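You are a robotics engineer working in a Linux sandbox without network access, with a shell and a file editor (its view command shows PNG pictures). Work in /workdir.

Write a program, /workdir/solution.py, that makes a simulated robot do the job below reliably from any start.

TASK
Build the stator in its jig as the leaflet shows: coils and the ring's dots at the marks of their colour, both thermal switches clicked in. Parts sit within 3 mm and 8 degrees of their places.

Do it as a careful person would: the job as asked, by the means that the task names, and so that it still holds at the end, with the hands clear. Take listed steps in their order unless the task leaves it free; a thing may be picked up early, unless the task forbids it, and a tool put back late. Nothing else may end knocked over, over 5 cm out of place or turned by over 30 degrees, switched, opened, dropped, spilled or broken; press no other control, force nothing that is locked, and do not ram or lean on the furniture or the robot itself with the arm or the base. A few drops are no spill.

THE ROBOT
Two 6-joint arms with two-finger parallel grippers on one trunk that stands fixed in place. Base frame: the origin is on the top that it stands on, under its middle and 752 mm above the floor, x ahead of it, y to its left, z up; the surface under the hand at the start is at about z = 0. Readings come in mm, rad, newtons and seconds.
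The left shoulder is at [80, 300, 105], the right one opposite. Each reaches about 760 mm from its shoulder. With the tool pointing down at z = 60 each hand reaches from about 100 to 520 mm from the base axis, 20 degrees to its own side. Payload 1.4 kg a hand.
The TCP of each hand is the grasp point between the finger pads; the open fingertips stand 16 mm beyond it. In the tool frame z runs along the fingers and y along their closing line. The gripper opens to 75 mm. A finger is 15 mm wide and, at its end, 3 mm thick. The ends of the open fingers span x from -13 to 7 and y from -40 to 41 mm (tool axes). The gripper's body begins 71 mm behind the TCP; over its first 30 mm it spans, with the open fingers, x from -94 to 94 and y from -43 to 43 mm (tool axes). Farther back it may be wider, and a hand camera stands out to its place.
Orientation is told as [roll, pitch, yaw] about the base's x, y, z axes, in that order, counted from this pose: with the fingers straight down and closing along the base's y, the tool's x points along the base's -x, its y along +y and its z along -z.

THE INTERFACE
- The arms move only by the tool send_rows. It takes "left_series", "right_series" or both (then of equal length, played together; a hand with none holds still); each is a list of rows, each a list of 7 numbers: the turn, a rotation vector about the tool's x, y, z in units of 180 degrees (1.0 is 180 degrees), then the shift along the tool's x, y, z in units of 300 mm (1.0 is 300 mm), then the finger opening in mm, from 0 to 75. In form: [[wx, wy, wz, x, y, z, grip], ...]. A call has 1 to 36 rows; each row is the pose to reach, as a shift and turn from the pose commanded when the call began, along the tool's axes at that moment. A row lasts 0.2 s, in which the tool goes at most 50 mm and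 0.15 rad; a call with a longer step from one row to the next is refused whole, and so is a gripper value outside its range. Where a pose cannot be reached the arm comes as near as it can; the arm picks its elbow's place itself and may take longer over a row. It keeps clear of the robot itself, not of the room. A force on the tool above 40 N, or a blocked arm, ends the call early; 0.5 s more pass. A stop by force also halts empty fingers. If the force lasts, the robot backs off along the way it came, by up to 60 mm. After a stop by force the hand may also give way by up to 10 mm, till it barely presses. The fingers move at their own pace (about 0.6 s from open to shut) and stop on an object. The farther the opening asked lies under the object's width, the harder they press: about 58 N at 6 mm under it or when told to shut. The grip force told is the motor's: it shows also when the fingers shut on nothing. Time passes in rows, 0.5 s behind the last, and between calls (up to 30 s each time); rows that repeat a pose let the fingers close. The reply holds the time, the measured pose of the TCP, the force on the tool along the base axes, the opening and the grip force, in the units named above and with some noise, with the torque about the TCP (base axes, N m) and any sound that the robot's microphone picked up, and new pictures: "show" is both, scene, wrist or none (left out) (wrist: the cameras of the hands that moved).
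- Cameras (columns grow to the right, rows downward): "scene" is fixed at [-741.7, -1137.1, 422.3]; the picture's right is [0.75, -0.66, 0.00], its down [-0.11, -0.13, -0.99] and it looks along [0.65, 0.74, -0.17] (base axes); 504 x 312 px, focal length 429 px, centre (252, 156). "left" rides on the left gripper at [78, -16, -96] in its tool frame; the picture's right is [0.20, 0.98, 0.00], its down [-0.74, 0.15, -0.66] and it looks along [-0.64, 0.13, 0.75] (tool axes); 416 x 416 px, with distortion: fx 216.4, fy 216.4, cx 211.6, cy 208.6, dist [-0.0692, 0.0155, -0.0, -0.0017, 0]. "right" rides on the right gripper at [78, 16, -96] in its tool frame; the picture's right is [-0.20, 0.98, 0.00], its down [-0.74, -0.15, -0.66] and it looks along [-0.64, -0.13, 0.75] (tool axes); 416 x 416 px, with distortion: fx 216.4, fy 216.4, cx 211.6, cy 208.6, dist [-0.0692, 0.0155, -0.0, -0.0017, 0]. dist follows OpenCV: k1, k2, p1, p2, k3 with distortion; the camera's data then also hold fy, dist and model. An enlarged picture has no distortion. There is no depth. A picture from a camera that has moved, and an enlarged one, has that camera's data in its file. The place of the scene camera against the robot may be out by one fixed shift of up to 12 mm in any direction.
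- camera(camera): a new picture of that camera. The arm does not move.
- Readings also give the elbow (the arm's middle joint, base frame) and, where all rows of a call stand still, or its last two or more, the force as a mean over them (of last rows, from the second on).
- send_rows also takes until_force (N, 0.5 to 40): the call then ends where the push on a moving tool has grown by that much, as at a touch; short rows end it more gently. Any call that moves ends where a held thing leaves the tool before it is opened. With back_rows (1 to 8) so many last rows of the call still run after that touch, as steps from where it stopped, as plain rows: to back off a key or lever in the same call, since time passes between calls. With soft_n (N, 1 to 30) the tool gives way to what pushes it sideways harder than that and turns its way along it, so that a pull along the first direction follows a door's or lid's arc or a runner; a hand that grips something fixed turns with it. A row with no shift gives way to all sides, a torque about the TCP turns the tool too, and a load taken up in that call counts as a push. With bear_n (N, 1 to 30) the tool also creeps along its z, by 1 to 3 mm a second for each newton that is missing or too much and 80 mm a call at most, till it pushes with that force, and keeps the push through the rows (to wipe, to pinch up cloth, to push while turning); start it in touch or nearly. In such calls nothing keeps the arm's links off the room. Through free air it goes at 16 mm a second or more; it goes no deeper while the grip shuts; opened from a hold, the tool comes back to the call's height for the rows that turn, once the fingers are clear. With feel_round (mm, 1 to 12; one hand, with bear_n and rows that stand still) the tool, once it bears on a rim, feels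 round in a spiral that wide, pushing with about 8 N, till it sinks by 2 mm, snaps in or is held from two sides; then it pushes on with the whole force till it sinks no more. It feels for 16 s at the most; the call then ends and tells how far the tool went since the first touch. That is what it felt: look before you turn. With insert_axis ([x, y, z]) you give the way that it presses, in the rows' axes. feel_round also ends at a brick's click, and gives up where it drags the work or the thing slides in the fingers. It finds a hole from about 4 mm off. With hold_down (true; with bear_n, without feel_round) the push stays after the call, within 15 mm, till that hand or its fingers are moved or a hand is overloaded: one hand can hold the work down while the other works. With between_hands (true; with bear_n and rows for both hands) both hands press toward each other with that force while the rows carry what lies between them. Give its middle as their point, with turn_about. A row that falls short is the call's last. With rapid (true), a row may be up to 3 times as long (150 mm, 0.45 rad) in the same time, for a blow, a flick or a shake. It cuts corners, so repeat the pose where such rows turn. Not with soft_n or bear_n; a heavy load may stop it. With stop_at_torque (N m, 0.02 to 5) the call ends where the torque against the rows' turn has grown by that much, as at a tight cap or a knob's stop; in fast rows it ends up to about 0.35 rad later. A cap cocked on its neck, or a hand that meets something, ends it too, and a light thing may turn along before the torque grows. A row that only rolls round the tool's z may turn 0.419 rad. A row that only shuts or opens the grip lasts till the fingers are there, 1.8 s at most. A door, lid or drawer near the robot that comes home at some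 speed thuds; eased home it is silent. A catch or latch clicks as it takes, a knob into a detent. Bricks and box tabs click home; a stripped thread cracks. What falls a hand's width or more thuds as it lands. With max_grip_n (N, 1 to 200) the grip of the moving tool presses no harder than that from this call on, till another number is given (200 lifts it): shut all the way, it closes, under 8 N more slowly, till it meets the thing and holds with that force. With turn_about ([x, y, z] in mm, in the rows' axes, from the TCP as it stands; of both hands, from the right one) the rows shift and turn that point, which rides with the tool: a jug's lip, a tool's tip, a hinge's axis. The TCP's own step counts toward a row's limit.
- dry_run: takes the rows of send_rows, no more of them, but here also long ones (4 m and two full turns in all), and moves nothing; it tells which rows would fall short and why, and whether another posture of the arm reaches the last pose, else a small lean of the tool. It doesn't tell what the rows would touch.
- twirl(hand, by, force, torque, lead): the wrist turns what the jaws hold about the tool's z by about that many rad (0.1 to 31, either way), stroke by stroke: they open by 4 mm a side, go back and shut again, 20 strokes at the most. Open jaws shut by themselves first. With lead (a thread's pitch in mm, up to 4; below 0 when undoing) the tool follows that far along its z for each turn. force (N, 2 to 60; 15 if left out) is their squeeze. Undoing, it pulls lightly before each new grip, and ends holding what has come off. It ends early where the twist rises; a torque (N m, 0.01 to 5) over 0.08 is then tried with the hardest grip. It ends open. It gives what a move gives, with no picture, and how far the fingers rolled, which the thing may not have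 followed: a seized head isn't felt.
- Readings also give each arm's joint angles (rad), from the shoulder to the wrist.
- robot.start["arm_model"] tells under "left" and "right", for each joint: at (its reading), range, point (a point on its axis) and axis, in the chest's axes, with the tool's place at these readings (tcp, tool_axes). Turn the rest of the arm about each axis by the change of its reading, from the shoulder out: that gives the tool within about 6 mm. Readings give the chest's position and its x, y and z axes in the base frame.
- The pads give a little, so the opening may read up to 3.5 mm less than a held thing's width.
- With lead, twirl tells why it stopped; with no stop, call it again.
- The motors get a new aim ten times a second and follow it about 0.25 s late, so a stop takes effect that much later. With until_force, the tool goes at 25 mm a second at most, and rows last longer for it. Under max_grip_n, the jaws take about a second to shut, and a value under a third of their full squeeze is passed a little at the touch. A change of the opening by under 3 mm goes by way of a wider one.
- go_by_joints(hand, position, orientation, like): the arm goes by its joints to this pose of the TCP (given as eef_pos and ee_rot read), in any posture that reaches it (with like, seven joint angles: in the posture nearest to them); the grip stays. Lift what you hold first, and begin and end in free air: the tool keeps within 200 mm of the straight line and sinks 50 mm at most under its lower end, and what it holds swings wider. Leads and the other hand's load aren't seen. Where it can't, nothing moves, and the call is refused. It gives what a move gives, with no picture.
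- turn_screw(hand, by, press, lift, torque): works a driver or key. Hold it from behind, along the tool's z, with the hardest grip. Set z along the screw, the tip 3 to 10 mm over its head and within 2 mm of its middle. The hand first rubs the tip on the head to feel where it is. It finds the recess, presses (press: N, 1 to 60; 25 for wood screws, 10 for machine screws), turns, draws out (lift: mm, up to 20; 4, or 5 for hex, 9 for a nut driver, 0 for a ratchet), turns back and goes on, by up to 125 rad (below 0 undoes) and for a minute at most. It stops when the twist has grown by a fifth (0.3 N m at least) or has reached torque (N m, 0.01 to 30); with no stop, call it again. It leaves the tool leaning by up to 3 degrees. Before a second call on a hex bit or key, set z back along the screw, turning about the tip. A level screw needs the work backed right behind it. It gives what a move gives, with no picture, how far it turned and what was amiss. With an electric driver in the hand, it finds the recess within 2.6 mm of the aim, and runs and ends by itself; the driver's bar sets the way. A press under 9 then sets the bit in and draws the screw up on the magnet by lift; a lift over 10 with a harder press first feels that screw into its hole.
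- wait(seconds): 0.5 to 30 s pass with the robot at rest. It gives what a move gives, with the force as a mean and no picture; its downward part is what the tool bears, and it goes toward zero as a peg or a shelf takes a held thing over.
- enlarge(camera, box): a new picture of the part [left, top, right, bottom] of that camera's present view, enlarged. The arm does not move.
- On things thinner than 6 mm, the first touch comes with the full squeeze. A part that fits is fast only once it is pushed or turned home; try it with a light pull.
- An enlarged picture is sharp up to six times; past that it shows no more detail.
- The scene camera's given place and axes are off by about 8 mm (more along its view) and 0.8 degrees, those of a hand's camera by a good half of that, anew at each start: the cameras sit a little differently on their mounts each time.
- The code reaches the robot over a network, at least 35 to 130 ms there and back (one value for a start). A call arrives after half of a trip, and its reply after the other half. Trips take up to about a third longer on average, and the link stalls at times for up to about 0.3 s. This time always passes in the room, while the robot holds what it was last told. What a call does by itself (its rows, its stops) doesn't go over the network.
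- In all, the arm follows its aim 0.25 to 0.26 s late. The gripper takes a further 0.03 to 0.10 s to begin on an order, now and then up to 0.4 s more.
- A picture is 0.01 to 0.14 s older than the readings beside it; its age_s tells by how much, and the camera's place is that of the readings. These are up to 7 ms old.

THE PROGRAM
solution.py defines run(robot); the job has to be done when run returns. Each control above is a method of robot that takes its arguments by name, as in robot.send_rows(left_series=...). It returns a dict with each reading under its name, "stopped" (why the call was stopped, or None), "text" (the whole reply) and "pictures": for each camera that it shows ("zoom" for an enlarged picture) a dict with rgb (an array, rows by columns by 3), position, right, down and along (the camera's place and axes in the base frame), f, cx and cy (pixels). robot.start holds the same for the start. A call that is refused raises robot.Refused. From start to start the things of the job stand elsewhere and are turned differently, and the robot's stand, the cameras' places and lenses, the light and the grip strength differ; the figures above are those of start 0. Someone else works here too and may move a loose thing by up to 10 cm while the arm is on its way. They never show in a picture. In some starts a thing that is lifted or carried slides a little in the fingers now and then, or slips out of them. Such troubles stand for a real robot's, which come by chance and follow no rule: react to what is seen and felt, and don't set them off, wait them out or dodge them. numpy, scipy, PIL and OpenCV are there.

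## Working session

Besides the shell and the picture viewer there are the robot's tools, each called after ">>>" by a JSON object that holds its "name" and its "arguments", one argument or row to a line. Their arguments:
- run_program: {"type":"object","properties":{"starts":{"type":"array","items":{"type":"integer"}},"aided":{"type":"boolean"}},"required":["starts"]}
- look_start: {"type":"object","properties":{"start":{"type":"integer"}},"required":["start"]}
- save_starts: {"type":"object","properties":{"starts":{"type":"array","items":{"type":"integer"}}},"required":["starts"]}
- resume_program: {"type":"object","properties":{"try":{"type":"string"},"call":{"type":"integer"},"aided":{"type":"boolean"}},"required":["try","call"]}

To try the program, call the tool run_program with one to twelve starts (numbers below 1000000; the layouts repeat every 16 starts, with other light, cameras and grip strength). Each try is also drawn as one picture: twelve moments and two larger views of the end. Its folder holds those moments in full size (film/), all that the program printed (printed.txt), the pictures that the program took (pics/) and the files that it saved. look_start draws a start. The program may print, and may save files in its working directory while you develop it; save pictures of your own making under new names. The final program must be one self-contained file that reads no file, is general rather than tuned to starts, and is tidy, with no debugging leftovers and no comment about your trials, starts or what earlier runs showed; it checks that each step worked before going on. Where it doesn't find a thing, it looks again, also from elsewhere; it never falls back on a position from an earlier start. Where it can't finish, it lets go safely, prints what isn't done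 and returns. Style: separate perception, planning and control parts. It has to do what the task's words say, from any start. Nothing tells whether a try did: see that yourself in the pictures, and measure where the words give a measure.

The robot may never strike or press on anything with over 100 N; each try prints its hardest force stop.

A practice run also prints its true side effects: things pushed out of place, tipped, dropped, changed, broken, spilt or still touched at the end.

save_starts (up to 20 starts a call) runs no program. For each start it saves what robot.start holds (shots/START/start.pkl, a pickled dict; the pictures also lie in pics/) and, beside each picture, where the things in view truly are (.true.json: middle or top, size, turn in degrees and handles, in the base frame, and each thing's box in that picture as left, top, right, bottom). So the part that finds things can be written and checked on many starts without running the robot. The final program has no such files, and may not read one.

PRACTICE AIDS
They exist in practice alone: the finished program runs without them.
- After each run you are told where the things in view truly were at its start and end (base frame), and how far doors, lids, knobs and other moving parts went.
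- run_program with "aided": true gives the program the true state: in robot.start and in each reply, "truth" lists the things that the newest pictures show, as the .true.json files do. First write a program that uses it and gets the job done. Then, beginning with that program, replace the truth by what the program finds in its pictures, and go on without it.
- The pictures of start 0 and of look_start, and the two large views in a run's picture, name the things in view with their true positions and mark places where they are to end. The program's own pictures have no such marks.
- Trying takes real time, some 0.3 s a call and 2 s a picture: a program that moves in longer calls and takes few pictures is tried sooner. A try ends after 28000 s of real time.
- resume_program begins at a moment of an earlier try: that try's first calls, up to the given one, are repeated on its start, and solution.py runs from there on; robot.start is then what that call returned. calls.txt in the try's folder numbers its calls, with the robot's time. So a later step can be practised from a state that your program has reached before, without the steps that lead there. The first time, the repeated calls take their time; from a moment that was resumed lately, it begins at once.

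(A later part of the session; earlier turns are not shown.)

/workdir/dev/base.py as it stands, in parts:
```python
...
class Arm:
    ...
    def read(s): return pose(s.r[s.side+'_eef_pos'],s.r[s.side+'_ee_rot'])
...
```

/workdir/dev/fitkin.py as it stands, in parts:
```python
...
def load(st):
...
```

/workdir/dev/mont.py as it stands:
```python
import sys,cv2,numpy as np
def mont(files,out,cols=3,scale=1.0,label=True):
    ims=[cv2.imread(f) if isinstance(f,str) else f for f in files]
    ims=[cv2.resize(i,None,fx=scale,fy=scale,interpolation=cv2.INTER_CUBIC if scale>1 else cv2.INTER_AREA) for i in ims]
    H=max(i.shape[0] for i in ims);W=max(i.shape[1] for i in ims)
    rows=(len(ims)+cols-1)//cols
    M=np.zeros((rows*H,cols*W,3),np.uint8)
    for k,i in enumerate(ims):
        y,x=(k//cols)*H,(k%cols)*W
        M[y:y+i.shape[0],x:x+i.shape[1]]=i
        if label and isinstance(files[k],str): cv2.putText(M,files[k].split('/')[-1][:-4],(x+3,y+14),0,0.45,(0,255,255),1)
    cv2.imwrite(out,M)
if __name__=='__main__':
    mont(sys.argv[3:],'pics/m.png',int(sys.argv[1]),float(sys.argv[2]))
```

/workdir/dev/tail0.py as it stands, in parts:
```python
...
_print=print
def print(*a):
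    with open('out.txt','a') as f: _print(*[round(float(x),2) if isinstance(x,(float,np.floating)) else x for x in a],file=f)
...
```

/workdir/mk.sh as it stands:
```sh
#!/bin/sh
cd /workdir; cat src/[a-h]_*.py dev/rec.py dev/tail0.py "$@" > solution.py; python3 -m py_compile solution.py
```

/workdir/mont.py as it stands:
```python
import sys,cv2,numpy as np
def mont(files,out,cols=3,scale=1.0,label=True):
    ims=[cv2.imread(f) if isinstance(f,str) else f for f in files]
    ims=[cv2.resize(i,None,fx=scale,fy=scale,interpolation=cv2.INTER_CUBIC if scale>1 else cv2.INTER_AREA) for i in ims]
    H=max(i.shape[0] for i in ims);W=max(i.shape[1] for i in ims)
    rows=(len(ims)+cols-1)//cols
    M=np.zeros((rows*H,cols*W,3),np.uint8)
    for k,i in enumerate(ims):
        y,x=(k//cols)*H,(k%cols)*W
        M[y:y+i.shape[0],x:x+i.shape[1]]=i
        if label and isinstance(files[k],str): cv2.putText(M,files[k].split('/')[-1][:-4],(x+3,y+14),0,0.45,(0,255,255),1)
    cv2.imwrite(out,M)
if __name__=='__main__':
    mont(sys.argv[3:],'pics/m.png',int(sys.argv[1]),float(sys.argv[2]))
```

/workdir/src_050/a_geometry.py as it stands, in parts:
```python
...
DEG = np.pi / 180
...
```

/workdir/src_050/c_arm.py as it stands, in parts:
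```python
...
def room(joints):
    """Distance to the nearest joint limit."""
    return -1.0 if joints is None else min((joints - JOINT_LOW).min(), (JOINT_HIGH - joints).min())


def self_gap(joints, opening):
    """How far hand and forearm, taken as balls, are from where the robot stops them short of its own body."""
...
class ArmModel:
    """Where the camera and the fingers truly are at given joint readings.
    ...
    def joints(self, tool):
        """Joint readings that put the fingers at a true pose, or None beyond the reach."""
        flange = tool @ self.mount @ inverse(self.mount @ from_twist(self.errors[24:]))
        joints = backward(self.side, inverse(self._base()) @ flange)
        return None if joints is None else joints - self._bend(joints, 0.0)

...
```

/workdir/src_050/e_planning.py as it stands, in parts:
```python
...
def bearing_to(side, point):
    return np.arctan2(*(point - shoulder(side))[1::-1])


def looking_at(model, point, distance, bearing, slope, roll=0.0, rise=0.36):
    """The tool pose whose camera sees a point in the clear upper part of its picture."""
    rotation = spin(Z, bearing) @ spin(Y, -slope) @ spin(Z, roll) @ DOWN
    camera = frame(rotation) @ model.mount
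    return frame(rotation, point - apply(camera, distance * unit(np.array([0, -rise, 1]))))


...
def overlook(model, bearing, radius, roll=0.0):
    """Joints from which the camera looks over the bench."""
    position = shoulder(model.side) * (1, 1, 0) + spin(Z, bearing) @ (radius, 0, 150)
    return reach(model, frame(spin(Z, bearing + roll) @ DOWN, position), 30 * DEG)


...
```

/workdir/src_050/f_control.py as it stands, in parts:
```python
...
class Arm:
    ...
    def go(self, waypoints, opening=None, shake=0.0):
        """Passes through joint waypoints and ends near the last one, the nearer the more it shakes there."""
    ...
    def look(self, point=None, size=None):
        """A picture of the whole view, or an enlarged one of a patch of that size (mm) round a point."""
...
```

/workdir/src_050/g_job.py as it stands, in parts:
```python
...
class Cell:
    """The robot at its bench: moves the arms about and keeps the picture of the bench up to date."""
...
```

```bash
cd /workdir && ls runs/051_start224/pics | sed -n 1,40p | tr '\n' ' '; python3 - <<'E'
import glob,cv2,numpy as np
ims=[]
for s in list(range(224,236))+list(range(220,224)):
    d=glob.glob('/workdir/runs/05[01]_start%d'%s)[0]
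    best=None
    for f in sorted(glob.glob(d+'/pics/*.png')):
        if 'scene' in f: continue
        im=cv2.imread(f);h=cv2.cvtColor(im,cv2.COLOR_BGR2HSV)
        w=((h[...,1]<40)&(h[...,2]>200)).mean()
        if best is None or w>best[0]: best=w,im,f
    im=cv2.resize(best[1],(416,416));cv2.putText(im,'%d %s'%(s,best[2][-14:]),(3,16),0,.55,(0,0,255),1);ims.append(im)
cv2.imwrite('/workdir/pics/m.png',np.vstack([np.hstack(ims[i:i+4]) for i in range(0,len(ims),4)]))
E
```

```text
000_left.json 000_left.png 000_right.json 000_right.png 000_scene.json 000_scene.png 004_left.json 004_left.png 007_left.json 007_left.png 009_left.json 009_left.png 011_left.json 011_left.png 013_left.json 013_left.png 016_right.json 016_right.png 018_right.json 018_right.png 020_right.json 020_right.png 022_right.json 022_right.png 025_right.json 025_right.png 029_zoom.json 029_zoom.png 031_zoom.json 031_zoom.png 033_zoom.json 033_zoom.png 036_zoom.json 036_zoom.png 038_zoom.json 038_zoom.png 040_zoom.json 040_zoom.png 043_zoom.json 043_zoom.png 
```

View /workdir/pics/m.png

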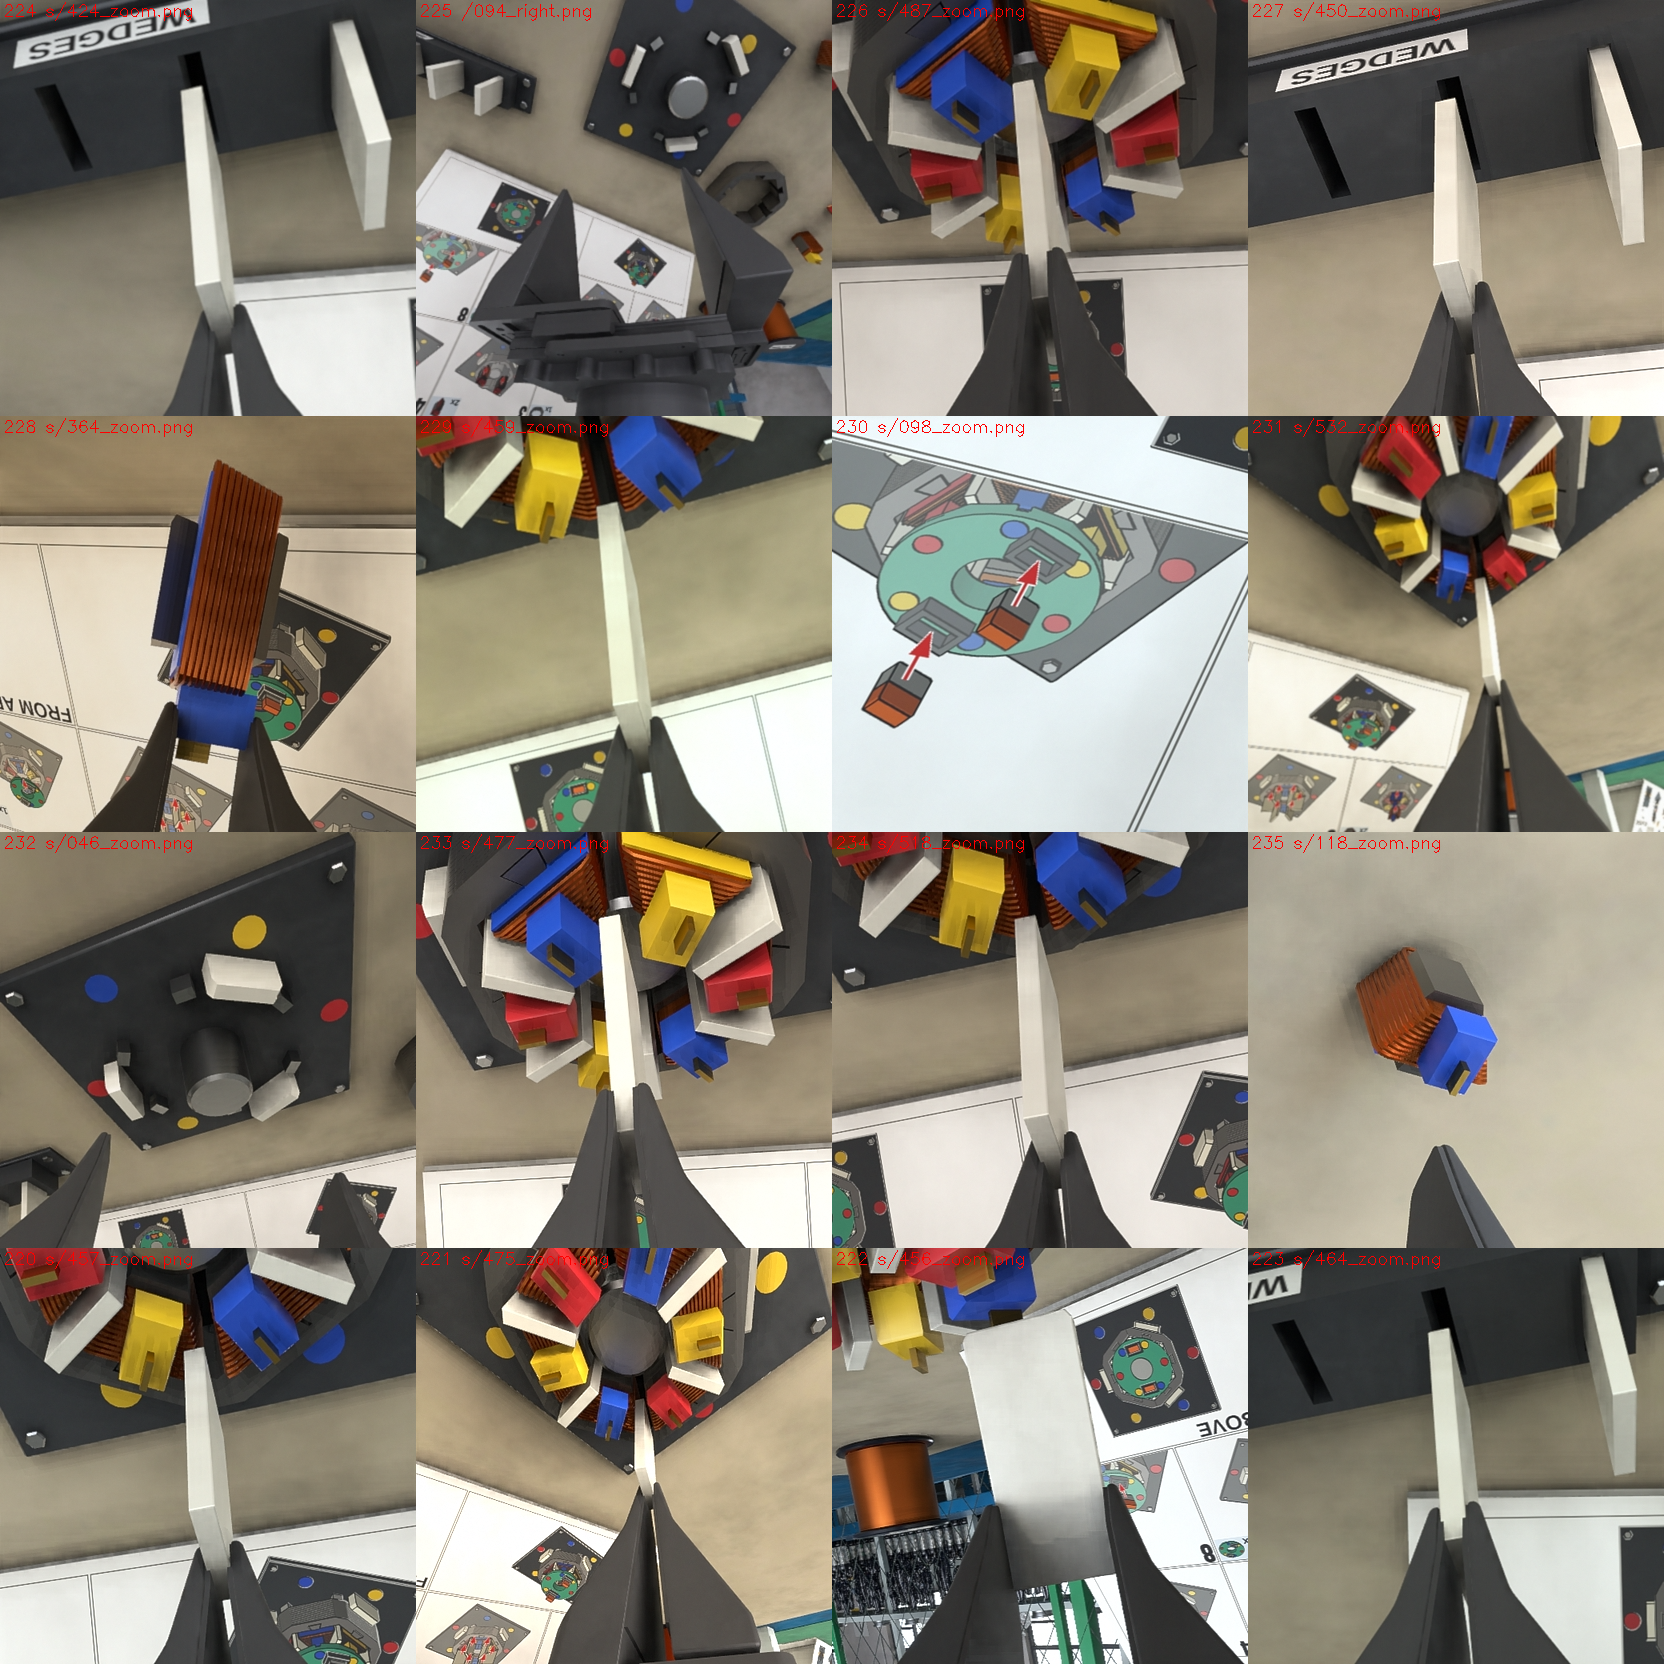

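```bash
cd /workdir && cat > dev/x16.py <<'E'
def run(robot):
    cell=Cell(robot);arm=cell.arms['left'];point=np.array([600,0,140.])
    arm.go([overlook(arm.model,-20*DEG,200)])
    j=arm.model.joints(looking_at(arm.model,point,520,bearing_to('left',point),0.5,rise=0.3))
    _print(j)
    arm.go([j]);arm.look();arm.look(point,560)
E
./mk.sh dev/x16.py
```

```text
(no output)
```

>>> {"name": "run_program", "arguments": {
  "starts": [0,1,3,5,6,8,10,13,15]
}}

```text
start 0: the program crashed; ended at 4 s after 3 calls; force stops 0; side effects: none; picture: runs/052_start0/film.png
truly, at the start (base frame, mm): stator yoke middle [411.0, 198.0, 14.0], turned -94.0 degrees; red coil middle [177.0, 90.0, 32.0], turned 35.0 degrees; slot wedge middle [400.0, -130.0, 33.0], turned 0.0 degrees; yellow coil middle [402.0, 425.0, 32.0], turned 76.0 degrees; slot wedge middle [400.0, -166.0, 33.0], turned 0.0 degrees; blue coil middle [204.0, 248.0, 32.0], turned 138.0 degrees; slot wedge middle [400.0, -202.0, 33.0], turned 0.0 degrees; red coil middle [397.0, 333.0, 32.0], turned -31.0 degrees; slot wedge middle [400.0, -238.0, 33.0], turned 0.0 degrees; yellow coil middle [280.0, 263.0, 32.0], turned -1.0 degrees; slot wedge middle [400.0, -274.0, 33.0], turned 0.0 degrees; blue coil middle [330.0, 326.0, 32.0], turned 78.0 degrees; slot wedge middle [400.0, -310.0, 33.0], turned 0.0 degrees; link ring middle [188.0, -112.0, 12.0], turned -120.0 degrees; thermal switch middle [293.0, -284.0, 12.0], turned 45.0 degrees; wire spool middle [700.0, -420.0, 50.0], turned -82.0 degrees
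truly, at the end (base frame, mm): stator yoke middle [411.0, 198.0, 14.0], turned -94.0 degrees; red coil middle [177.0, 90.0, 32.0], turned 35.0 degrees; slot wedge middle [400.0, -130.0, 33.0], turned 0.0 degrees; yellow coil middle [402.0, 425.0, 32.0], turned 76.0 degrees; slot wedge middle [400.0, -166.0, 33.0], turned 0.0 degrees; blue coil middle [204.0, 248.0, 32.0], turned 138.0 degrees; slot wedge middle [400.0, -202.0, 33.0], turned 0.0 degrees; red coil middle [397.0, 333.0, 32.0], turned -31.0 degrees; slot wedge middle [400.0, -238.0, 33.0], turned 0.0 degrees; yellow coil middle [280.0, 263.0, 32.0], turned -1.0 degrees; slot wedge middle [400.0, -274.0, 33.0], turned 0.0 degrees; blue coil middle [330.0, 326.0, 32.0], turned 78.0 degrees; slot wedge middle [400.0, -310.0, 33.0], turned 0.0 degrees; link ring middle [188.0, -112.0, 12.0], turned -120.0 degrees; thermal switch middle [293.0, -284.0, 12.0], turned 45.0 degrees; wire spool middle [700.0, -420.0, 50.0], turned -82.0 degrees
None
Traceback (most recent call last):
  File "solution.py", line 2550, in run
    arm.go([j]);arm.look();arm.look(point,560)
    ~~~~~~^^^^^
  File "solution.py", line 1721, in go
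    steps = np.diff([self.joints] + list(waypoints), axis=0)
ValueError: setting an array element with a sequence. The requested array has an inhomogeneous shape after 1 dimensions. The detected shape was (2,) + inhomogeneous part.

start 1: the program crashed; ended at 3 s after 3 calls; force stops 0; side effects: none; picture: runs/052_start1/film.png
truly, at the start (base frame, mm): stator yoke middle [359.0, 100.0, 14.0], turned -94.0 degrees; red coil middle [187.0, 61.0, 32.0], turned -174.0 degrees; slot wedge middle [350.0, -230.0, 33.0], turned 0.0 degrees; yellow coil middle [392.0, 276.0, 32.0], turned 98.0 degrees; slot wedge middle [350.0, -266.0, 33.0], turned 0.0 degrees; blue coil middle [45.0, 168.0, 32.0], turned 168.0 degrees; slot wedge middle [350.0, -302.0, 33.0], turned 0.0 degrees; red coil middle [314.0, 274.0, 32.0], turned -132.0 degrees; slot wedge middle [350.0, -338.0, 33.0], turned 0.0 degrees; yellow coil middle [132.0, 60.0, 32.0], turned -36.0 degrees; slot wedge middle [350.0, -374.0, 33.0], turned 0.0 degrees; blue coil middle [173.0, 317.0, 32.0], turned 104.0 degrees; slot wedge middle [350.0, -410.0, 33.0], turned 0.0 degrees; link ring middle [224.0, -257.0, 12.0], turned 13.0 degrees; thermal switch middle [257.0, -335.0, 12.0], turned 112.0 degrees; leaflet middle [577.0, -100.0, 133.0], turned -98.0 degrees
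truly, at the end (base frame, mm): stator yoke middle [359.0, 100.0, 14.0], turned -94.0 degrees; red coil middle [187.0, 61.0, 32.0], turned -174.0 degrees; slot wedge middle [350.0, -230.0, 33.0], turned 0.0 degrees; yellow coil middle [392.0, 276.0, 32.0], turned 98.0 degrees; slot wedge middle [350.0, -266.0, 33.0], turned 0.0 degrees; blue coil middle [45.0, 168.0, 32.0], turned 168.0 degrees; slot wedge middle [350.0, -302.0, 33.0], turned 0.0 degrees; red coil middle [314.0, 274.0, 32.0], turned -132.0 degrees; slot wedge middle [350.0, -338.0, 33.0], turned 0.0 degrees; yellow coil middle [132.0, 60.0, 32.0], turned -36.0 degrees; slot wedge middle [350.0, -374.0, 33.0], turned 0.0 degrees; blue coil middle [173.0, 317.0, 32.0], turned 104.0 degrees; slot wedge middle [350.0, -410.0, 33.0], turned 0.0 degrees; link ring middle [224.0, -257.0, 12.0], turned 13.0 degrees; thermal switch middle [257.0, -335.0, 12.0], turned 112.0 degrees; leaflet middle [577.0, -100.0, 133.0], turned -98.0 degrees
None
Traceback (most recent call last):
  File "solution.py", line 2550, in run
    arm.go([j]);arm.look();arm.look(point,560)
    ~~~~~~^^^^^
  File "solution.py", line 1721, in go
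    steps = np.diff([self.joints] + list(waypoints), axis=0)
ValueError: setting an array element with a sequence. The requested array has an inhomogeneous shape after 1 dimensions. The detected shape was (2,) + inhomogeneous part.

start 3: the program crashed; ended at 3 s after 3 calls; force stops 0; side effects: none; picture: runs/052_start3/film.png
truly, at the start (base frame, mm): stator yoke middle [411.0, 163.0, 14.0], turned -95.0 degrees; red coil middle [299.0, 171.0, 32.0], turned -113.0 degrees; slot wedge middle [400.0, -180.0, 33.0], turned 0.0 degrees; yellow coil middle [279.0, 304.0, 32.0], turned -120.0 degrees; slot wedge middle [400.0, -216.0, 33.0], turned 0.0 degrees; blue coil middle [156.0, 277.0, 32.0], turned 70.0 degrees; slot wedge middle [400.0, -252.0, 33.0], turned 0.0 degrees; red coil middle [449.0, 271.0, 32.0], turned -143.0 degrees; slot wedge middle [400.0, -288.0, 33.0], turned 0.0 degrees; yellow coil middle [224.0, 144.0, 32.0], turned -157.0 degrees; slot wedge middle [400.0, -324.0, 33.0], turned 0.0 degrees; blue coil middle [352.0, 298.0, 32.0], turned 170.0 degrees; slot wedge middle [400.0, -360.0, 33.0], turned 0.0 degrees; link ring middle [198.0, -117.0, 12.0], turned -121.0 degrees; thermal switch middle [314.0, -165.0, 12.0], turned 7.0 degrees; thermal switch middle [279.0, -296.0, 12.0], turned -35.0 degrees
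truly, at the end (base frame, mm): stator yoke middle [411.0, 163.0, 14.0], turned -95.0 degrees; red coil middle [299.0, 171.0, 32.0], turned -113.0 degrees; slot wedge middle [400.0, -180.0, 33.0], turned 0.0 degrees; yellow coil middle [279.0, 304.0, 32.0], turned -120.0 degrees; slot wedge middle [400.0, -216.0, 33.0], turned 0.0 degrees; blue coil middle [156.0, 277.0, 32.0], turned 70.0 degrees; slot wedge middle [400.0, -252.0, 33.0], turned 0.0 degrees; red coil middle [449.0, 271.0, 32.0], turned -143.0 degrees; slot wedge middle [400.0, -288.0, 33.0], turned 0.0 degrees; yellow coil middle [224.0, 144.0, 32.0], turned -157.0 degrees; slot wedge middle [400.0, -324.0, 33.0], turned 0.0 degrees; blue coil middle [352.0, 298.0, 32.0], turned 170.0 degrees; slot wedge middle [400.0, -360.0, 33.0], turned 0.0 degrees; link ring middle [198.0, -117.0, 12.0], turned -121.0 degrees; thermal switch middle [314.0, -165.0, 12.0], turned 7.0 degrees; thermal switch middle [279.0, -296.0, 12.0], turned -35.0 degrees
None
Traceback (most recent call last):
  File "solution.py", line 2550, in run
    arm.go([j]);arm.look();arm.look(point,560)
    ~~~~~~^^^^^
  File "solution.py", line 1721, in go
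    steps = np.diff([self.joints] + list(waypoints), axis=0)
ValueError: setting an array element with a sequence. The requested array has an inhomogeneous shape after 1 dimensions. The detected shape was (2,) + inhomogeneous part.

start 5: the program crashed; ended at 4 s after 3 calls; force stops 0; side effects: none; picture: runs/052_start5/film.png
truly, at the start (base frame, mm): stator yoke middle [390.0, 284.0, 14.0], turned -16.0 degrees; red coil middle [107.0, 111.0, 32.0], turned 17.0 degrees; slot wedge middle [400.0, -80.0, 33.0], turned 0.0 degrees; yellow coil middle [498.0, 439.0, 32.0], turned -176.0 degrees; slot wedge middle [400.0, -116.0, 33.0], turned 0.0 degrees; blue coil middle [226.0, 406.0, 32.0], turned -142.0 degrees; slot wedge middle [400.0, -152.0, 33.0], turned 0.0 degrees; red coil middle [393.0, 439.0, 32.0], turned -107.0 degrees; slot wedge middle [400.0, -188.0, 33.0], turned 0.0 degrees; yellow coil middle [239.0, 301.0, 32.0], turned -15.0 degrees; slot wedge middle [400.0, -224.0, 33.0], turned 0.0 degrees; blue coil middle [233.0, 536.0, 32.0], turned 28.0 degrees; slot wedge middle [400.0, -260.0, 33.0], turned 0.0 degrees; thermal switch middle [220.0, -115.0, 12.0], turned 137.0 degrees; thermal switch middle [334.0, -197.0, 12.0], turned 63.0 degrees; leaflet middle [624.0, 139.0, 133.0], turned -88.0 degrees
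truly, at the end (base frame, mm): stator yoke middle [390.0, 284.0, 14.0], turned -16.0 degrees; red coil middle [107.0, 111.0, 32.0], turned 17.0 degrees; slot wedge middle [400.0, -80.0, 33.0], turned 0.0 degrees; yellow coil middle [498.0, 439.0, 32.0], turned -176.0 degrees; slot wedge middle [400.0, -116.0, 33.0], turned 0.0 degrees; blue coil middle [226.0, 406.0, 32.0], turned -142.0 degrees; slot wedge middle [400.0, -152.0, 33.0], turned 0.0 degrees; red coil middle [393.0, 439.0, 32.0], turned -107.0 degrees; slot wedge middle [400.0, -188.0, 33.0], turned 0.0 degrees; yellow coil middle [239.0, 301.0, 32.0], turned -15.0 degrees; slot wedge middle [400.0, -224.0, 33.0], turned 0.0 degrees; blue coil middle [233.0, 536.0, 32.0], turned 28.0 degrees; slot wedge middle [400.0, -260.0, 33.0], turned 0.0 degrees; thermal switch middle [220.0, -115.0, 12.0], turned 137.0 degrees; thermal switch middle [334.0, -197.0, 12.0], turned 63.0 degrees; wire spool middle [700.0, -370.0, 50.0], turned -82.0 degrees
None
Traceback (most recent call last):
  File "solution.py", line 2550, in run
    arm.go([j]);arm.look();arm.look(point,560)
    ~~~~~~^^^^^
  File "solution.py", line 1721, in go
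    steps = np.diff([self.joints] + list(waypoints), axis=0)
ValueError: setting an array element with a sequence. The requested array has an inhomogeneous shape after 1 dimensions. The detected shape was (2,) + inhomogeneous part.

start 6: the program crashed; ended at 4 s after 3 calls; force stops 0; side effects: none; picture: runs/052_start6/film.png
truly, at the start (base frame, mm): stator yoke middle [397.0, 98.0, 14.0], turned 77.0 degrees; red coil middle [171.0, -34.0, 32.0], turned -41.0 degrees; slot wedge middle [400.0, -230.0, 33.0], turned 0.0 degrees; yellow coil middle [300.0, 385.0, 32.0], turned 108.0 degrees; slot wedge middle [400.0, -266.0, 33.0], turned 0.0 degrees; blue coil middle [228.0, 248.0, 32.0], turned 2.0 degrees; slot wedge middle [400.0, -302.0, 33.0], turned 0.0 degrees; red coil middle [230.0, 98.0, 32.0], turned -60.0 degrees; slot wedge middle [400.0, -338.0, 33.0], turned 0.0 degrees; yellow coil middle [293.0, 189.0, 32.0], turned 20.0 degrees; slot wedge middle [400.0, -374.0, 33.0], turned 0.0 degrees; blue coil middle [293.0, 315.0, 32.0], turned 157.0 degrees; slot wedge middle [400.0, -410.0, 33.0], turned 0.0 degrees; link ring middle [291.0, -186.0, 12.0], turned -136.0 degrees; thermal switch middle [349.0, -400.0, 12.0], turned -164.0 degrees; leaflet middle [624.0, -126.0, 133.0], turned -98.0 degrees
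truly, at the end (base frame, mm): stator yoke middle [397.0, 98.0, 14.0], turned 77.0 degrees; red coil middle [171.0, -34.0, 32.0], turned -41.0 degrees; slot wedge middle [400.0, -230.0, 33.0], turned 0.0 degrees; yellow coil middle [300.0, 385.0, 32.0], turned 108.0 degrees; slot wedge middle [400.0, -266.0, 33.0], turned 0.0 degrees; blue coil middle [228.0, 248.0, 32.0], turned 2.0 degrees; slot wedge middle [400.0, -302.0, 33.0], turned 0.0 degrees; red coil middle [230.0, 98.0, 32.0], turned -60.0 degrees; slot wedge middle [400.0, -338.0, 33.0], turned 0.0 degrees; yellow coil middle [293.0, 189.0, 32.0], turned 20.0 degrees; slot wedge middle [400.0, -374.0, 33.0], turned 0.0 degrees; blue coil middle [293.0, 315.0, 32.0], turned 157.0 degrees; slot wedge middle [400.0, -410.0, 33.0], turned 0.0 degrees; link ring middle [291.0, -186.0, 12.0], turned -136.0 degrees; thermal switch middle [125.0, -235.0, 12.0], turned -83.0 degrees; thermal switch middle [349.0, -400.0, 12.0], turned -164.0 degrees
None
Traceback (most recent call last):
  File "solution.py", line 2550, in run
    arm.go([j]);arm.look();arm.look(point,560)
    ~~~~~~^^^^^
  File "solution.py", line 1721, in go
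    steps = np.diff([self.joints] + list(waypoints), axis=0)
ValueError: setting an array element with a sequence. The requested array has an inhomogeneous shape after 1 dimensions. The detected shape was (2,) + inhomogeneous part.

start 8: the program crashed; ended at 3 s after 3 calls; force stops 0; side effects: none; picture: runs/052_start8/film.png
truly, at the start (base frame, mm): stator yoke middle [410.0, 110.0, 14.0], turned 170.0 degrees; red coil middle [206.0, 61.0, 32.0], turned 36.0 degrees; slot wedge middle [400.0, -230.0, 33.0], turned 0.0 degrees; yellow coil middle [357.0, 308.0, 32.0], turned 134.0 degrees; slot wedge middle [400.0, -266.0, 33.0], turned 0.0 degrees; blue coil middle [280.0, 258.0, 32.0], turned 103.0 degrees; slot wedge middle [400.0, -302.0, 33.0], turned 0.0 degrees; red coil middle [457.0, 259.0, 32.0], turned -47.0 degrees; slot wedge middle [400.0, -338.0, 33.0], turned 0.0 degrees; yellow coil middle [196.0, 122.0, 32.0], turned 130.0 degrees; slot wedge middle [400.0, -374.0, 33.0], turned 0.0 degrees; blue coil middle [378.0, 409.0, 32.0], turned 164.0 degrees; slot wedge middle [400.0, -410.0, 33.0], turned 0.0 degrees; thermal switch middle [315.0, -253.0, 12.0], turned -142.0 degrees; thermal switch middle [211.0, -316.0, 12.0], turned -41.0 degrees; leaflet middle [624.0, -96.0, 133.0], turned -98.0 degrees
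truly, at the end (base frame, mm): stator yoke middle [410.0, 110.0, 14.0], turned 170.0 degrees; red coil middle [206.0, 61.0, 32.0], turned 36.0 degrees; slot wedge middle [400.0, -230.0, 33.0], turned 0.0 degrees; yellow coil middle [357.0, 308.0, 32.0], turned 134.0 degrees; slot wedge middle [400.0, -266.0, 33.0], turned 0.0 degrees; blue coil middle [280.0, 258.0, 32.0], turned 103.0 degrees; slot wedge middle [400.0, -302.0, 33.0], turned 0.0 degrees; red coil middle [457.0, 259.0, 32.0], turned -47.0 degrees; slot wedge middle [400.0, -338.0, 33.0], turned 0.0 degrees; yellow coil middle [196.0, 122.0, 32.0], turned 130.0 degrees; slot wedge middle [400.0, -374.0, 33.0], turned 0.0 degrees; blue coil middle [378.0, 409.0, 32.0], turned 164.0 degrees; slot wedge middle [400.0, -410.0, 33.0], turned 0.0 degrees; thermal switch middle [315.0, -253.0, 12.0], turned -142.0 degrees; thermal switch middle [211.0, -316.0, 12.0], turned -41.0 degrees; leaflet middle [624.0, -96.0, 133.0], turned -98.0 degrees
None
Traceback (most recent call last):
  File "solution.py", line 2550, in run
    arm.go([j]);arm.look();arm.look(point,560)
    ~~~~~~^^^^^
  File "solution.py", line 1721, in go
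    steps = np.diff([self.joints] + list(waypoints), axis=0)
ValueError: setting an array element with a sequence. The requested array has an inhomogeneous shape after 1 dimensions. The detected shape was (2,) + inhomogeneous part.

start 10: the program crashed; ended at 3 s after 3 calls; force stops 0; side effects: none; picture: runs/052_start10/film.png
truly, at the start (base frame, mm): stator yoke middle [501.0, 339.0, 14.0], turned 88.0 degrees; red coil middle [282.0, 189.0, 32.0], turned -13.0 degrees; slot wedge middle [400.0, -130.0, 33.0], turned 0.0 degrees; yellow coil middle [504.0, 443.0, 32.0], turned -62.0 degrees; slot wedge middle [400.0, -166.0, 33.0], turned 0.0 degrees; blue coil middle [220.0, 411.0, 32.0], turned 115.0 degrees; slot wedge middle [400.0, -202.0, 33.0], turned 0.0 degrees; red coil middle [374.0, 340.0, 32.0], turned 16.0 degrees; slot wedge middle [400.0, -238.0, 33.0], turned 0.0 degrees; yellow coil middle [299.0, 266.0, 32.0], turned -123.0 degrees; slot wedge middle [400.0, -274.0, 33.0], turned 0.0 degrees; blue coil middle [140.0, 362.0, 32.0], turned -62.0 degrees; slot wedge middle [400.0, -310.0, 33.0], turned 0.0 degrees; thermal switch middle [307.0, -240.0, 12.0], turned -33.0 degrees; leaflet middle [573.0, 6.0, 133.0], turned -89.0 degrees; wire spool middle [700.0, -420.0, 50.0], turned -82.0 degrees
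truly, at the end (base frame, mm): stator yoke middle [501.0, 339.0, 14.0], turned 88.0 degrees; red coil middle [282.0, 189.0, 32.0], turned -13.0 degrees; slot wedge middle [400.0, -130.0, 33.0], turned 0.0 degrees; yellow coil middle [504.0, 443.0, 32.0], turned -62.0 degrees; slot wedge middle [400.0, -166.0, 33.0], turned 0.0 degrees; blue coil middle [220.0, 411.0, 32.0], turned 115.0 degrees; slot wedge middle [400.0, -202.0, 33.0], turned 0.0 degrees; red coil middle [374.0, 340.0, 32.0], turned 16.0 degrees; slot wedge middle [400.0, -238.0, 33.0], turned 0.0 degrees; yellow coil middle [299.0, 266.0, 32.0], turned -123.0 degrees; slot wedge middle [400.0, -274.0, 33.0], turned 0.0 degrees; blue coil middle [140.0, 362.0, 32.0], turned -62.0 degrees; slot wedge middle [400.0, -310.0, 33.0], turned 0.0 degrees; thermal switch middle [307.0, -240.0, 12.0], turned -33.0 degrees; wire spool middle [700.0, -420.0, 50.0], turned -82.0 degrees; leaflet middle [573.0, 6.0, 133.0], turned -89.0 degrees
None
Traceback (most recent call last):
  File "solution.py", line 2550, in run
    arm.go([j]);arm.look();arm.look(point,560)
    ~~~~~~^^^^^
  File "solution.py", line 1721, in go
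    steps = np.diff([self.joints] + list(waypoints), axis=0)
ValueError: setting an array element with a sequence. The requested array has an inhomogeneous shape after 1 dimensions. The detected shape was (2,) + inhomogeneous part.

start 13: the program crashed; ended at 3 s after 3 calls; force stops 0; side effects: none; picture: runs/052_start13/film.png
truly, at the start (base frame, mm): stator yoke middle [370.0, 185.0, 14.0], turned -173.0 degrees; slot wedge middle [400.0, -130.0, 33.0], turned 0.0 degrees; yellow coil middle [264.0, 388.0, 32.0], turned 107.0 degrees; slot wedge middle [400.0, -166.0, 33.0], turned 0.0 degrees; blue coil middle [302.0, 302.0, 32.0], turned -11.0 degrees; slot wedge middle [400.0, -202.0, 33.0], turned 0.0 degrees; red coil middle [368.0, 293.0, 32.0], turned 92.0 degrees; slot wedge middle [400.0, -238.0, 33.0], turned 0.0 degrees; yellow coil middle [77.0, 141.0, 32.0], turned -177.0 degrees; slot wedge middle [400.0, -274.0, 33.0], turned 0.0 degrees; blue coil middle [272.0, 488.0, 32.0], turned -42.0 degrees; slot wedge middle [400.0, -310.0, 33.0], turned 0.0 degrees; link ring middle [174.0, -105.0, 12.0], turned -134.0 degrees; thermal switch middle [133.0, -252.0, 12.0], turned 5.0 degrees; thermal switch middle [485.0, -347.0, 12.0], turned -77.0 degrees; leaflet middle [612.0, 57.0, 133.0], turned -77.0 degrees
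truly, at the end (base frame, mm): stator yoke middle [370.0, 185.0, 14.0], turned -173.0 degrees; slot wedge middle [400.0, -130.0, 33.0], turned 0.0 degrees; yellow coil middle [264.0, 388.0, 32.0], turned 107.0 degrees; slot wedge middle [400.0, -166.0, 33.0], turned 0.0 degrees; blue coil middle [302.0, 302.0, 32.0], turned -11.0 degrees; slot wedge middle [400.0, -202.0, 33.0], turned 0.0 degrees; red coil middle [368.0, 293.0, 32.0], turned 92.0 degrees; slot wedge middle [400.0, -238.0, 33.0], turned 0.0 degrees; yellow coil middle [77.0, 141.0, 32.0], turned -177.0 degrees; slot wedge middle [400.0, -274.0, 33.0], turned 0.0 degrees; blue coil middle [272.0, 488.0, 32.0], turned -42.0 degrees; slot wedge middle [400.0, -310.0, 33.0], turned 0.0 degrees; link ring middle [174.0, -105.0, 12.0], turned -134.0 degrees; thermal switch middle [133.0, -252.0, 12.0], turned 5.0 degrees; thermal switch middle [485.0, -347.0, 12.0], turned -77.0 degrees; wire spool middle [700.0, -420.0, 50.0], turned -82.0 degrees
None
Traceback (most recent call last):
  File "solution.py", line 2550, in run
    arm.go([j]);arm.look();arm.look(point,560)
    ~~~~~~^^^^^
  File "solution.py", line 1721, in go
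    steps = np.diff([self.joints] + list(waypoints), axis=0)
ValueError: setting an array element with a sequence. The requested array has an inhomogeneous shape after 1 dimensions. The detected shape was (2,) + inhomogeneous part.

start 15: the program crashed; ended at 3 s after 3 calls; force stops 0; side effects: none; picture: runs/052_start15/film.png
truly, at the start (base frame, mm): stator yoke middle [347.0, 201.0, 14.0], turned -81.0 degrees; red coil middle [235.0, 98.0, 32.0], turned -162.0 degrees; slot wedge middle [400.0, -130.0, 33.0], turned 0.0 degrees; yellow coil middle [293.0, 407.0, 32.0], turned 9.0 degrees; slot wedge middle [400.0, -166.0, 33.0], turned 0.0 degrees; blue coil middle [286.0, 334.0, 32.0], turned 134.0 degrees; slot wedge middle [400.0, -202.0, 33.0], turned 0.0 degrees; red coil middle [406.0, 382.0, 32.0], turned -14.0 degrees; slot wedge middle [400.0, -238.0, 33.0], turned 0.0 degrees; yellow coil middle [91.0, 91.0, 32.0], turned 100.0 degrees; slot wedge middle [400.0, -274.0, 33.0], turned 0.0 degrees; blue coil middle [168.0, 373.0, 32.0], turned -163.0 degrees; slot wedge middle [400.0, -310.0, 33.0], turned 0.0 degrees; thermal switch middle [298.0, -119.0, 12.0], turned -16.0 degrees; thermal switch middle [176.0, -196.0, 12.0], turned 174.0 degrees; wire spool middle [700.0, -420.0, 50.0], turned -82.0 degrees
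truly, at the end (base frame, mm): stator yoke middle [347.0, 201.0, 14.0], turned -81.0 degrees; red coil middle [235.0, 98.0, 32.0], turned -162.0 degrees; slot wedge middle [400.0, -130.0, 33.0], turned 0.0 degrees; yellow coil middle [293.0, 407.0, 32.0], turned 9.0 degrees; slot wedge middle [400.0, -166.0, 33.0], turned 0.0 degrees; blue coil middle [286.0, 334.0, 32.0], turned 134.0 degrees; slot wedge middle [400.0, -202.0, 33.0], turned 0.0 degrees; red coil middle [406.0, 382.0, 32.0], turned -14.0 degrees; slot wedge middle [400.0, -238.0, 33.0], turned 0.0 degrees; slot wedge middle [400.0, -274.0, 33.0], turned 0.0 degrees; blue coil middle [168.0, 373.0, 32.0], turned -163.0 degrees; slot wedge middle [400.0, -310.0, 33.0], turned 0.0 degrees; thermal switch middle [298.0, -119.0, 12.0], turned -16.0 degrees; wire spool middle [700.0, -420.0, 50.0], turned -82.0 degrees; leaflet middle [621.0, -16.0, 133.0], turned -105.0 degrees
None
Traceback (most recent call last):
  File "solution.py", line 2550, in run
    arm.go([j]);arm.look();arm.look(point,560)
    ~~~~~~^^^^^
  File "solution.py", line 1721, in go
    steps = np.diff([self.joints] + list(waypoints), axis=0)
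ValueError: setting an array element with a sequence. The requested array has an inhomogeneous shape after 1 dimensions. The detected shape was (2,) + inhomogeneous part.
```

```bash
cd /workdir && cat dev/sl.py | head -30; cat > dev/t.py <<'E'
exec(open('/workdir/dev/sl.py').read())
S=pickle.load(open(sorted(glob.glob('/workdir/runs/051_start224/state*.pkl'))[0],'rb'))
m=ArmModel('left',S['arms']['left'][1]['nominal_mount']);point=np.array([600,0,140.])
for d in (300,350,400):
  for sl in (0.3,0.5,0.7):
    T=looking_at(m,point,d,bearing_to('left',point),sl,rise=0.3);j=m.joints(T)
    print(d,sl,T[:3,3],j,room(j),j is not None and self_gap(j,75))
E
python3 -c "import glob,pickle;exec(open('dev/t.py').read())"
```

```text
import glob,pickle,sys,time,json,os
for _f in sorted(glob.glob('/workdir/src/[a-h]_*.py')): exec(compile(open(_f).read(),_f,'exec'))
sys.path.insert(0,'/workdir/dev')
from mont import mont
np.set_printoptions(precision=2,suppress=True,linewidth=200)
def overlay(picture,scene,count,scale=1,text='',gain=1.2):
    im=cv2.resize(np.clip(picture.rgb[...,::-1]*gain,0,255).astype(np.uint8),None,fx=scale,fy=scale,interpolation=cv2.INTER_CUBIC)
    if count:
        for u in visible_edges(picture,scene,count)[1]: cv2.circle(im,tuple((((u+0.5)*scale-0.5)*16).round().astype(int).tolist()),11,(0,255,0),-1,cv2.LINE_AA,4)
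    cv2.putText(im,text,(3,14),0,0.5,(0,255,255),1)
    return im
def reading(r,s): return frame(Rotation.from_euler('xyz',r[s+'_ee_rot']).as_matrix()@DOWN,r[s+'_eef_pos'])
exec(open('/workdir/dev/rec.py').read())
def ov(picture,scene,count,text,crop=1):
    im=np.clip(picture.rgb[...,::-1]*1.25,0,255).astype(np.uint8).copy()
    P,u,n,s,f=visible_edges(picture,scene,count);sc=picture.scale(P.mean(0));off,g=seek_edges(picture,u,n,s,f,max(1.5,0.6*sc));ok=(g>2.5)&(abs(off)<3*np.hypot(.3,.07*sc))
    c=u.mean(0);h=max(60,int(abs(u-c).max()*1.15));k=400/(2*h)
    im=cv2.warpAffine(im,np.array([[k,0,200-k*c[0]],[0,k,200-k*c[1]]]),(400,400),flags=cv2.INTER_CUBIC)
    for p,o in zip((u-c)*k+200,ok): cv2.circle(im,tuple((p*16).round().astype(int).tolist()),14,(0,255,0) if o else (255,0,255),-1,cv2.LINE_AA,4)
    cv2.putText(im,text,(3,14),0,0.5,(0,255,255),1);return im
exec(open('/workdir/dev/tail0.py').read().replace('def overlay','def overlay_').replace('_print=print\ndef print','def _unused'))
300 0.3 [514.31  37.77 295.86] None -1.0 False
300 0.5 [488.87  51.9  274.23] None -1.0 False
300 0.7 [467.69  63.67 247.25] [0.52 0.41 0.94 1.08 1.57 0.02] 0.45110605884758814 156.84026580243872
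350 0.3 [483.66  50.   333.42] None -1.0 False
350 0.5 [452.26  67.44 304.53] None -1.0 False
350 0.7 [426.51  81.75 269.09] [0.54 0.25 1.07 1.12 1.58 0.03] 0.41374374593708363 150.80101901323025
400 0.3 [453.    62.23 370.98] None -1.0 False
400 0.5 [415.65  82.98 334.84] None -1.0 False
400 0.7 [385.33  99.83 290.93] [0.55 0.11 1.13 1.19 1.59 0.04] 0.34155439451670433 138.2442692428613
```

```bash
cd /workdir && sed -i "s/point,520,bearing_to('left',point),0.5/point,400,bearing_to('left',point),0.7/" dev/x16.py && ./mk.sh dev/x16.py
```

```text
(no output)
```

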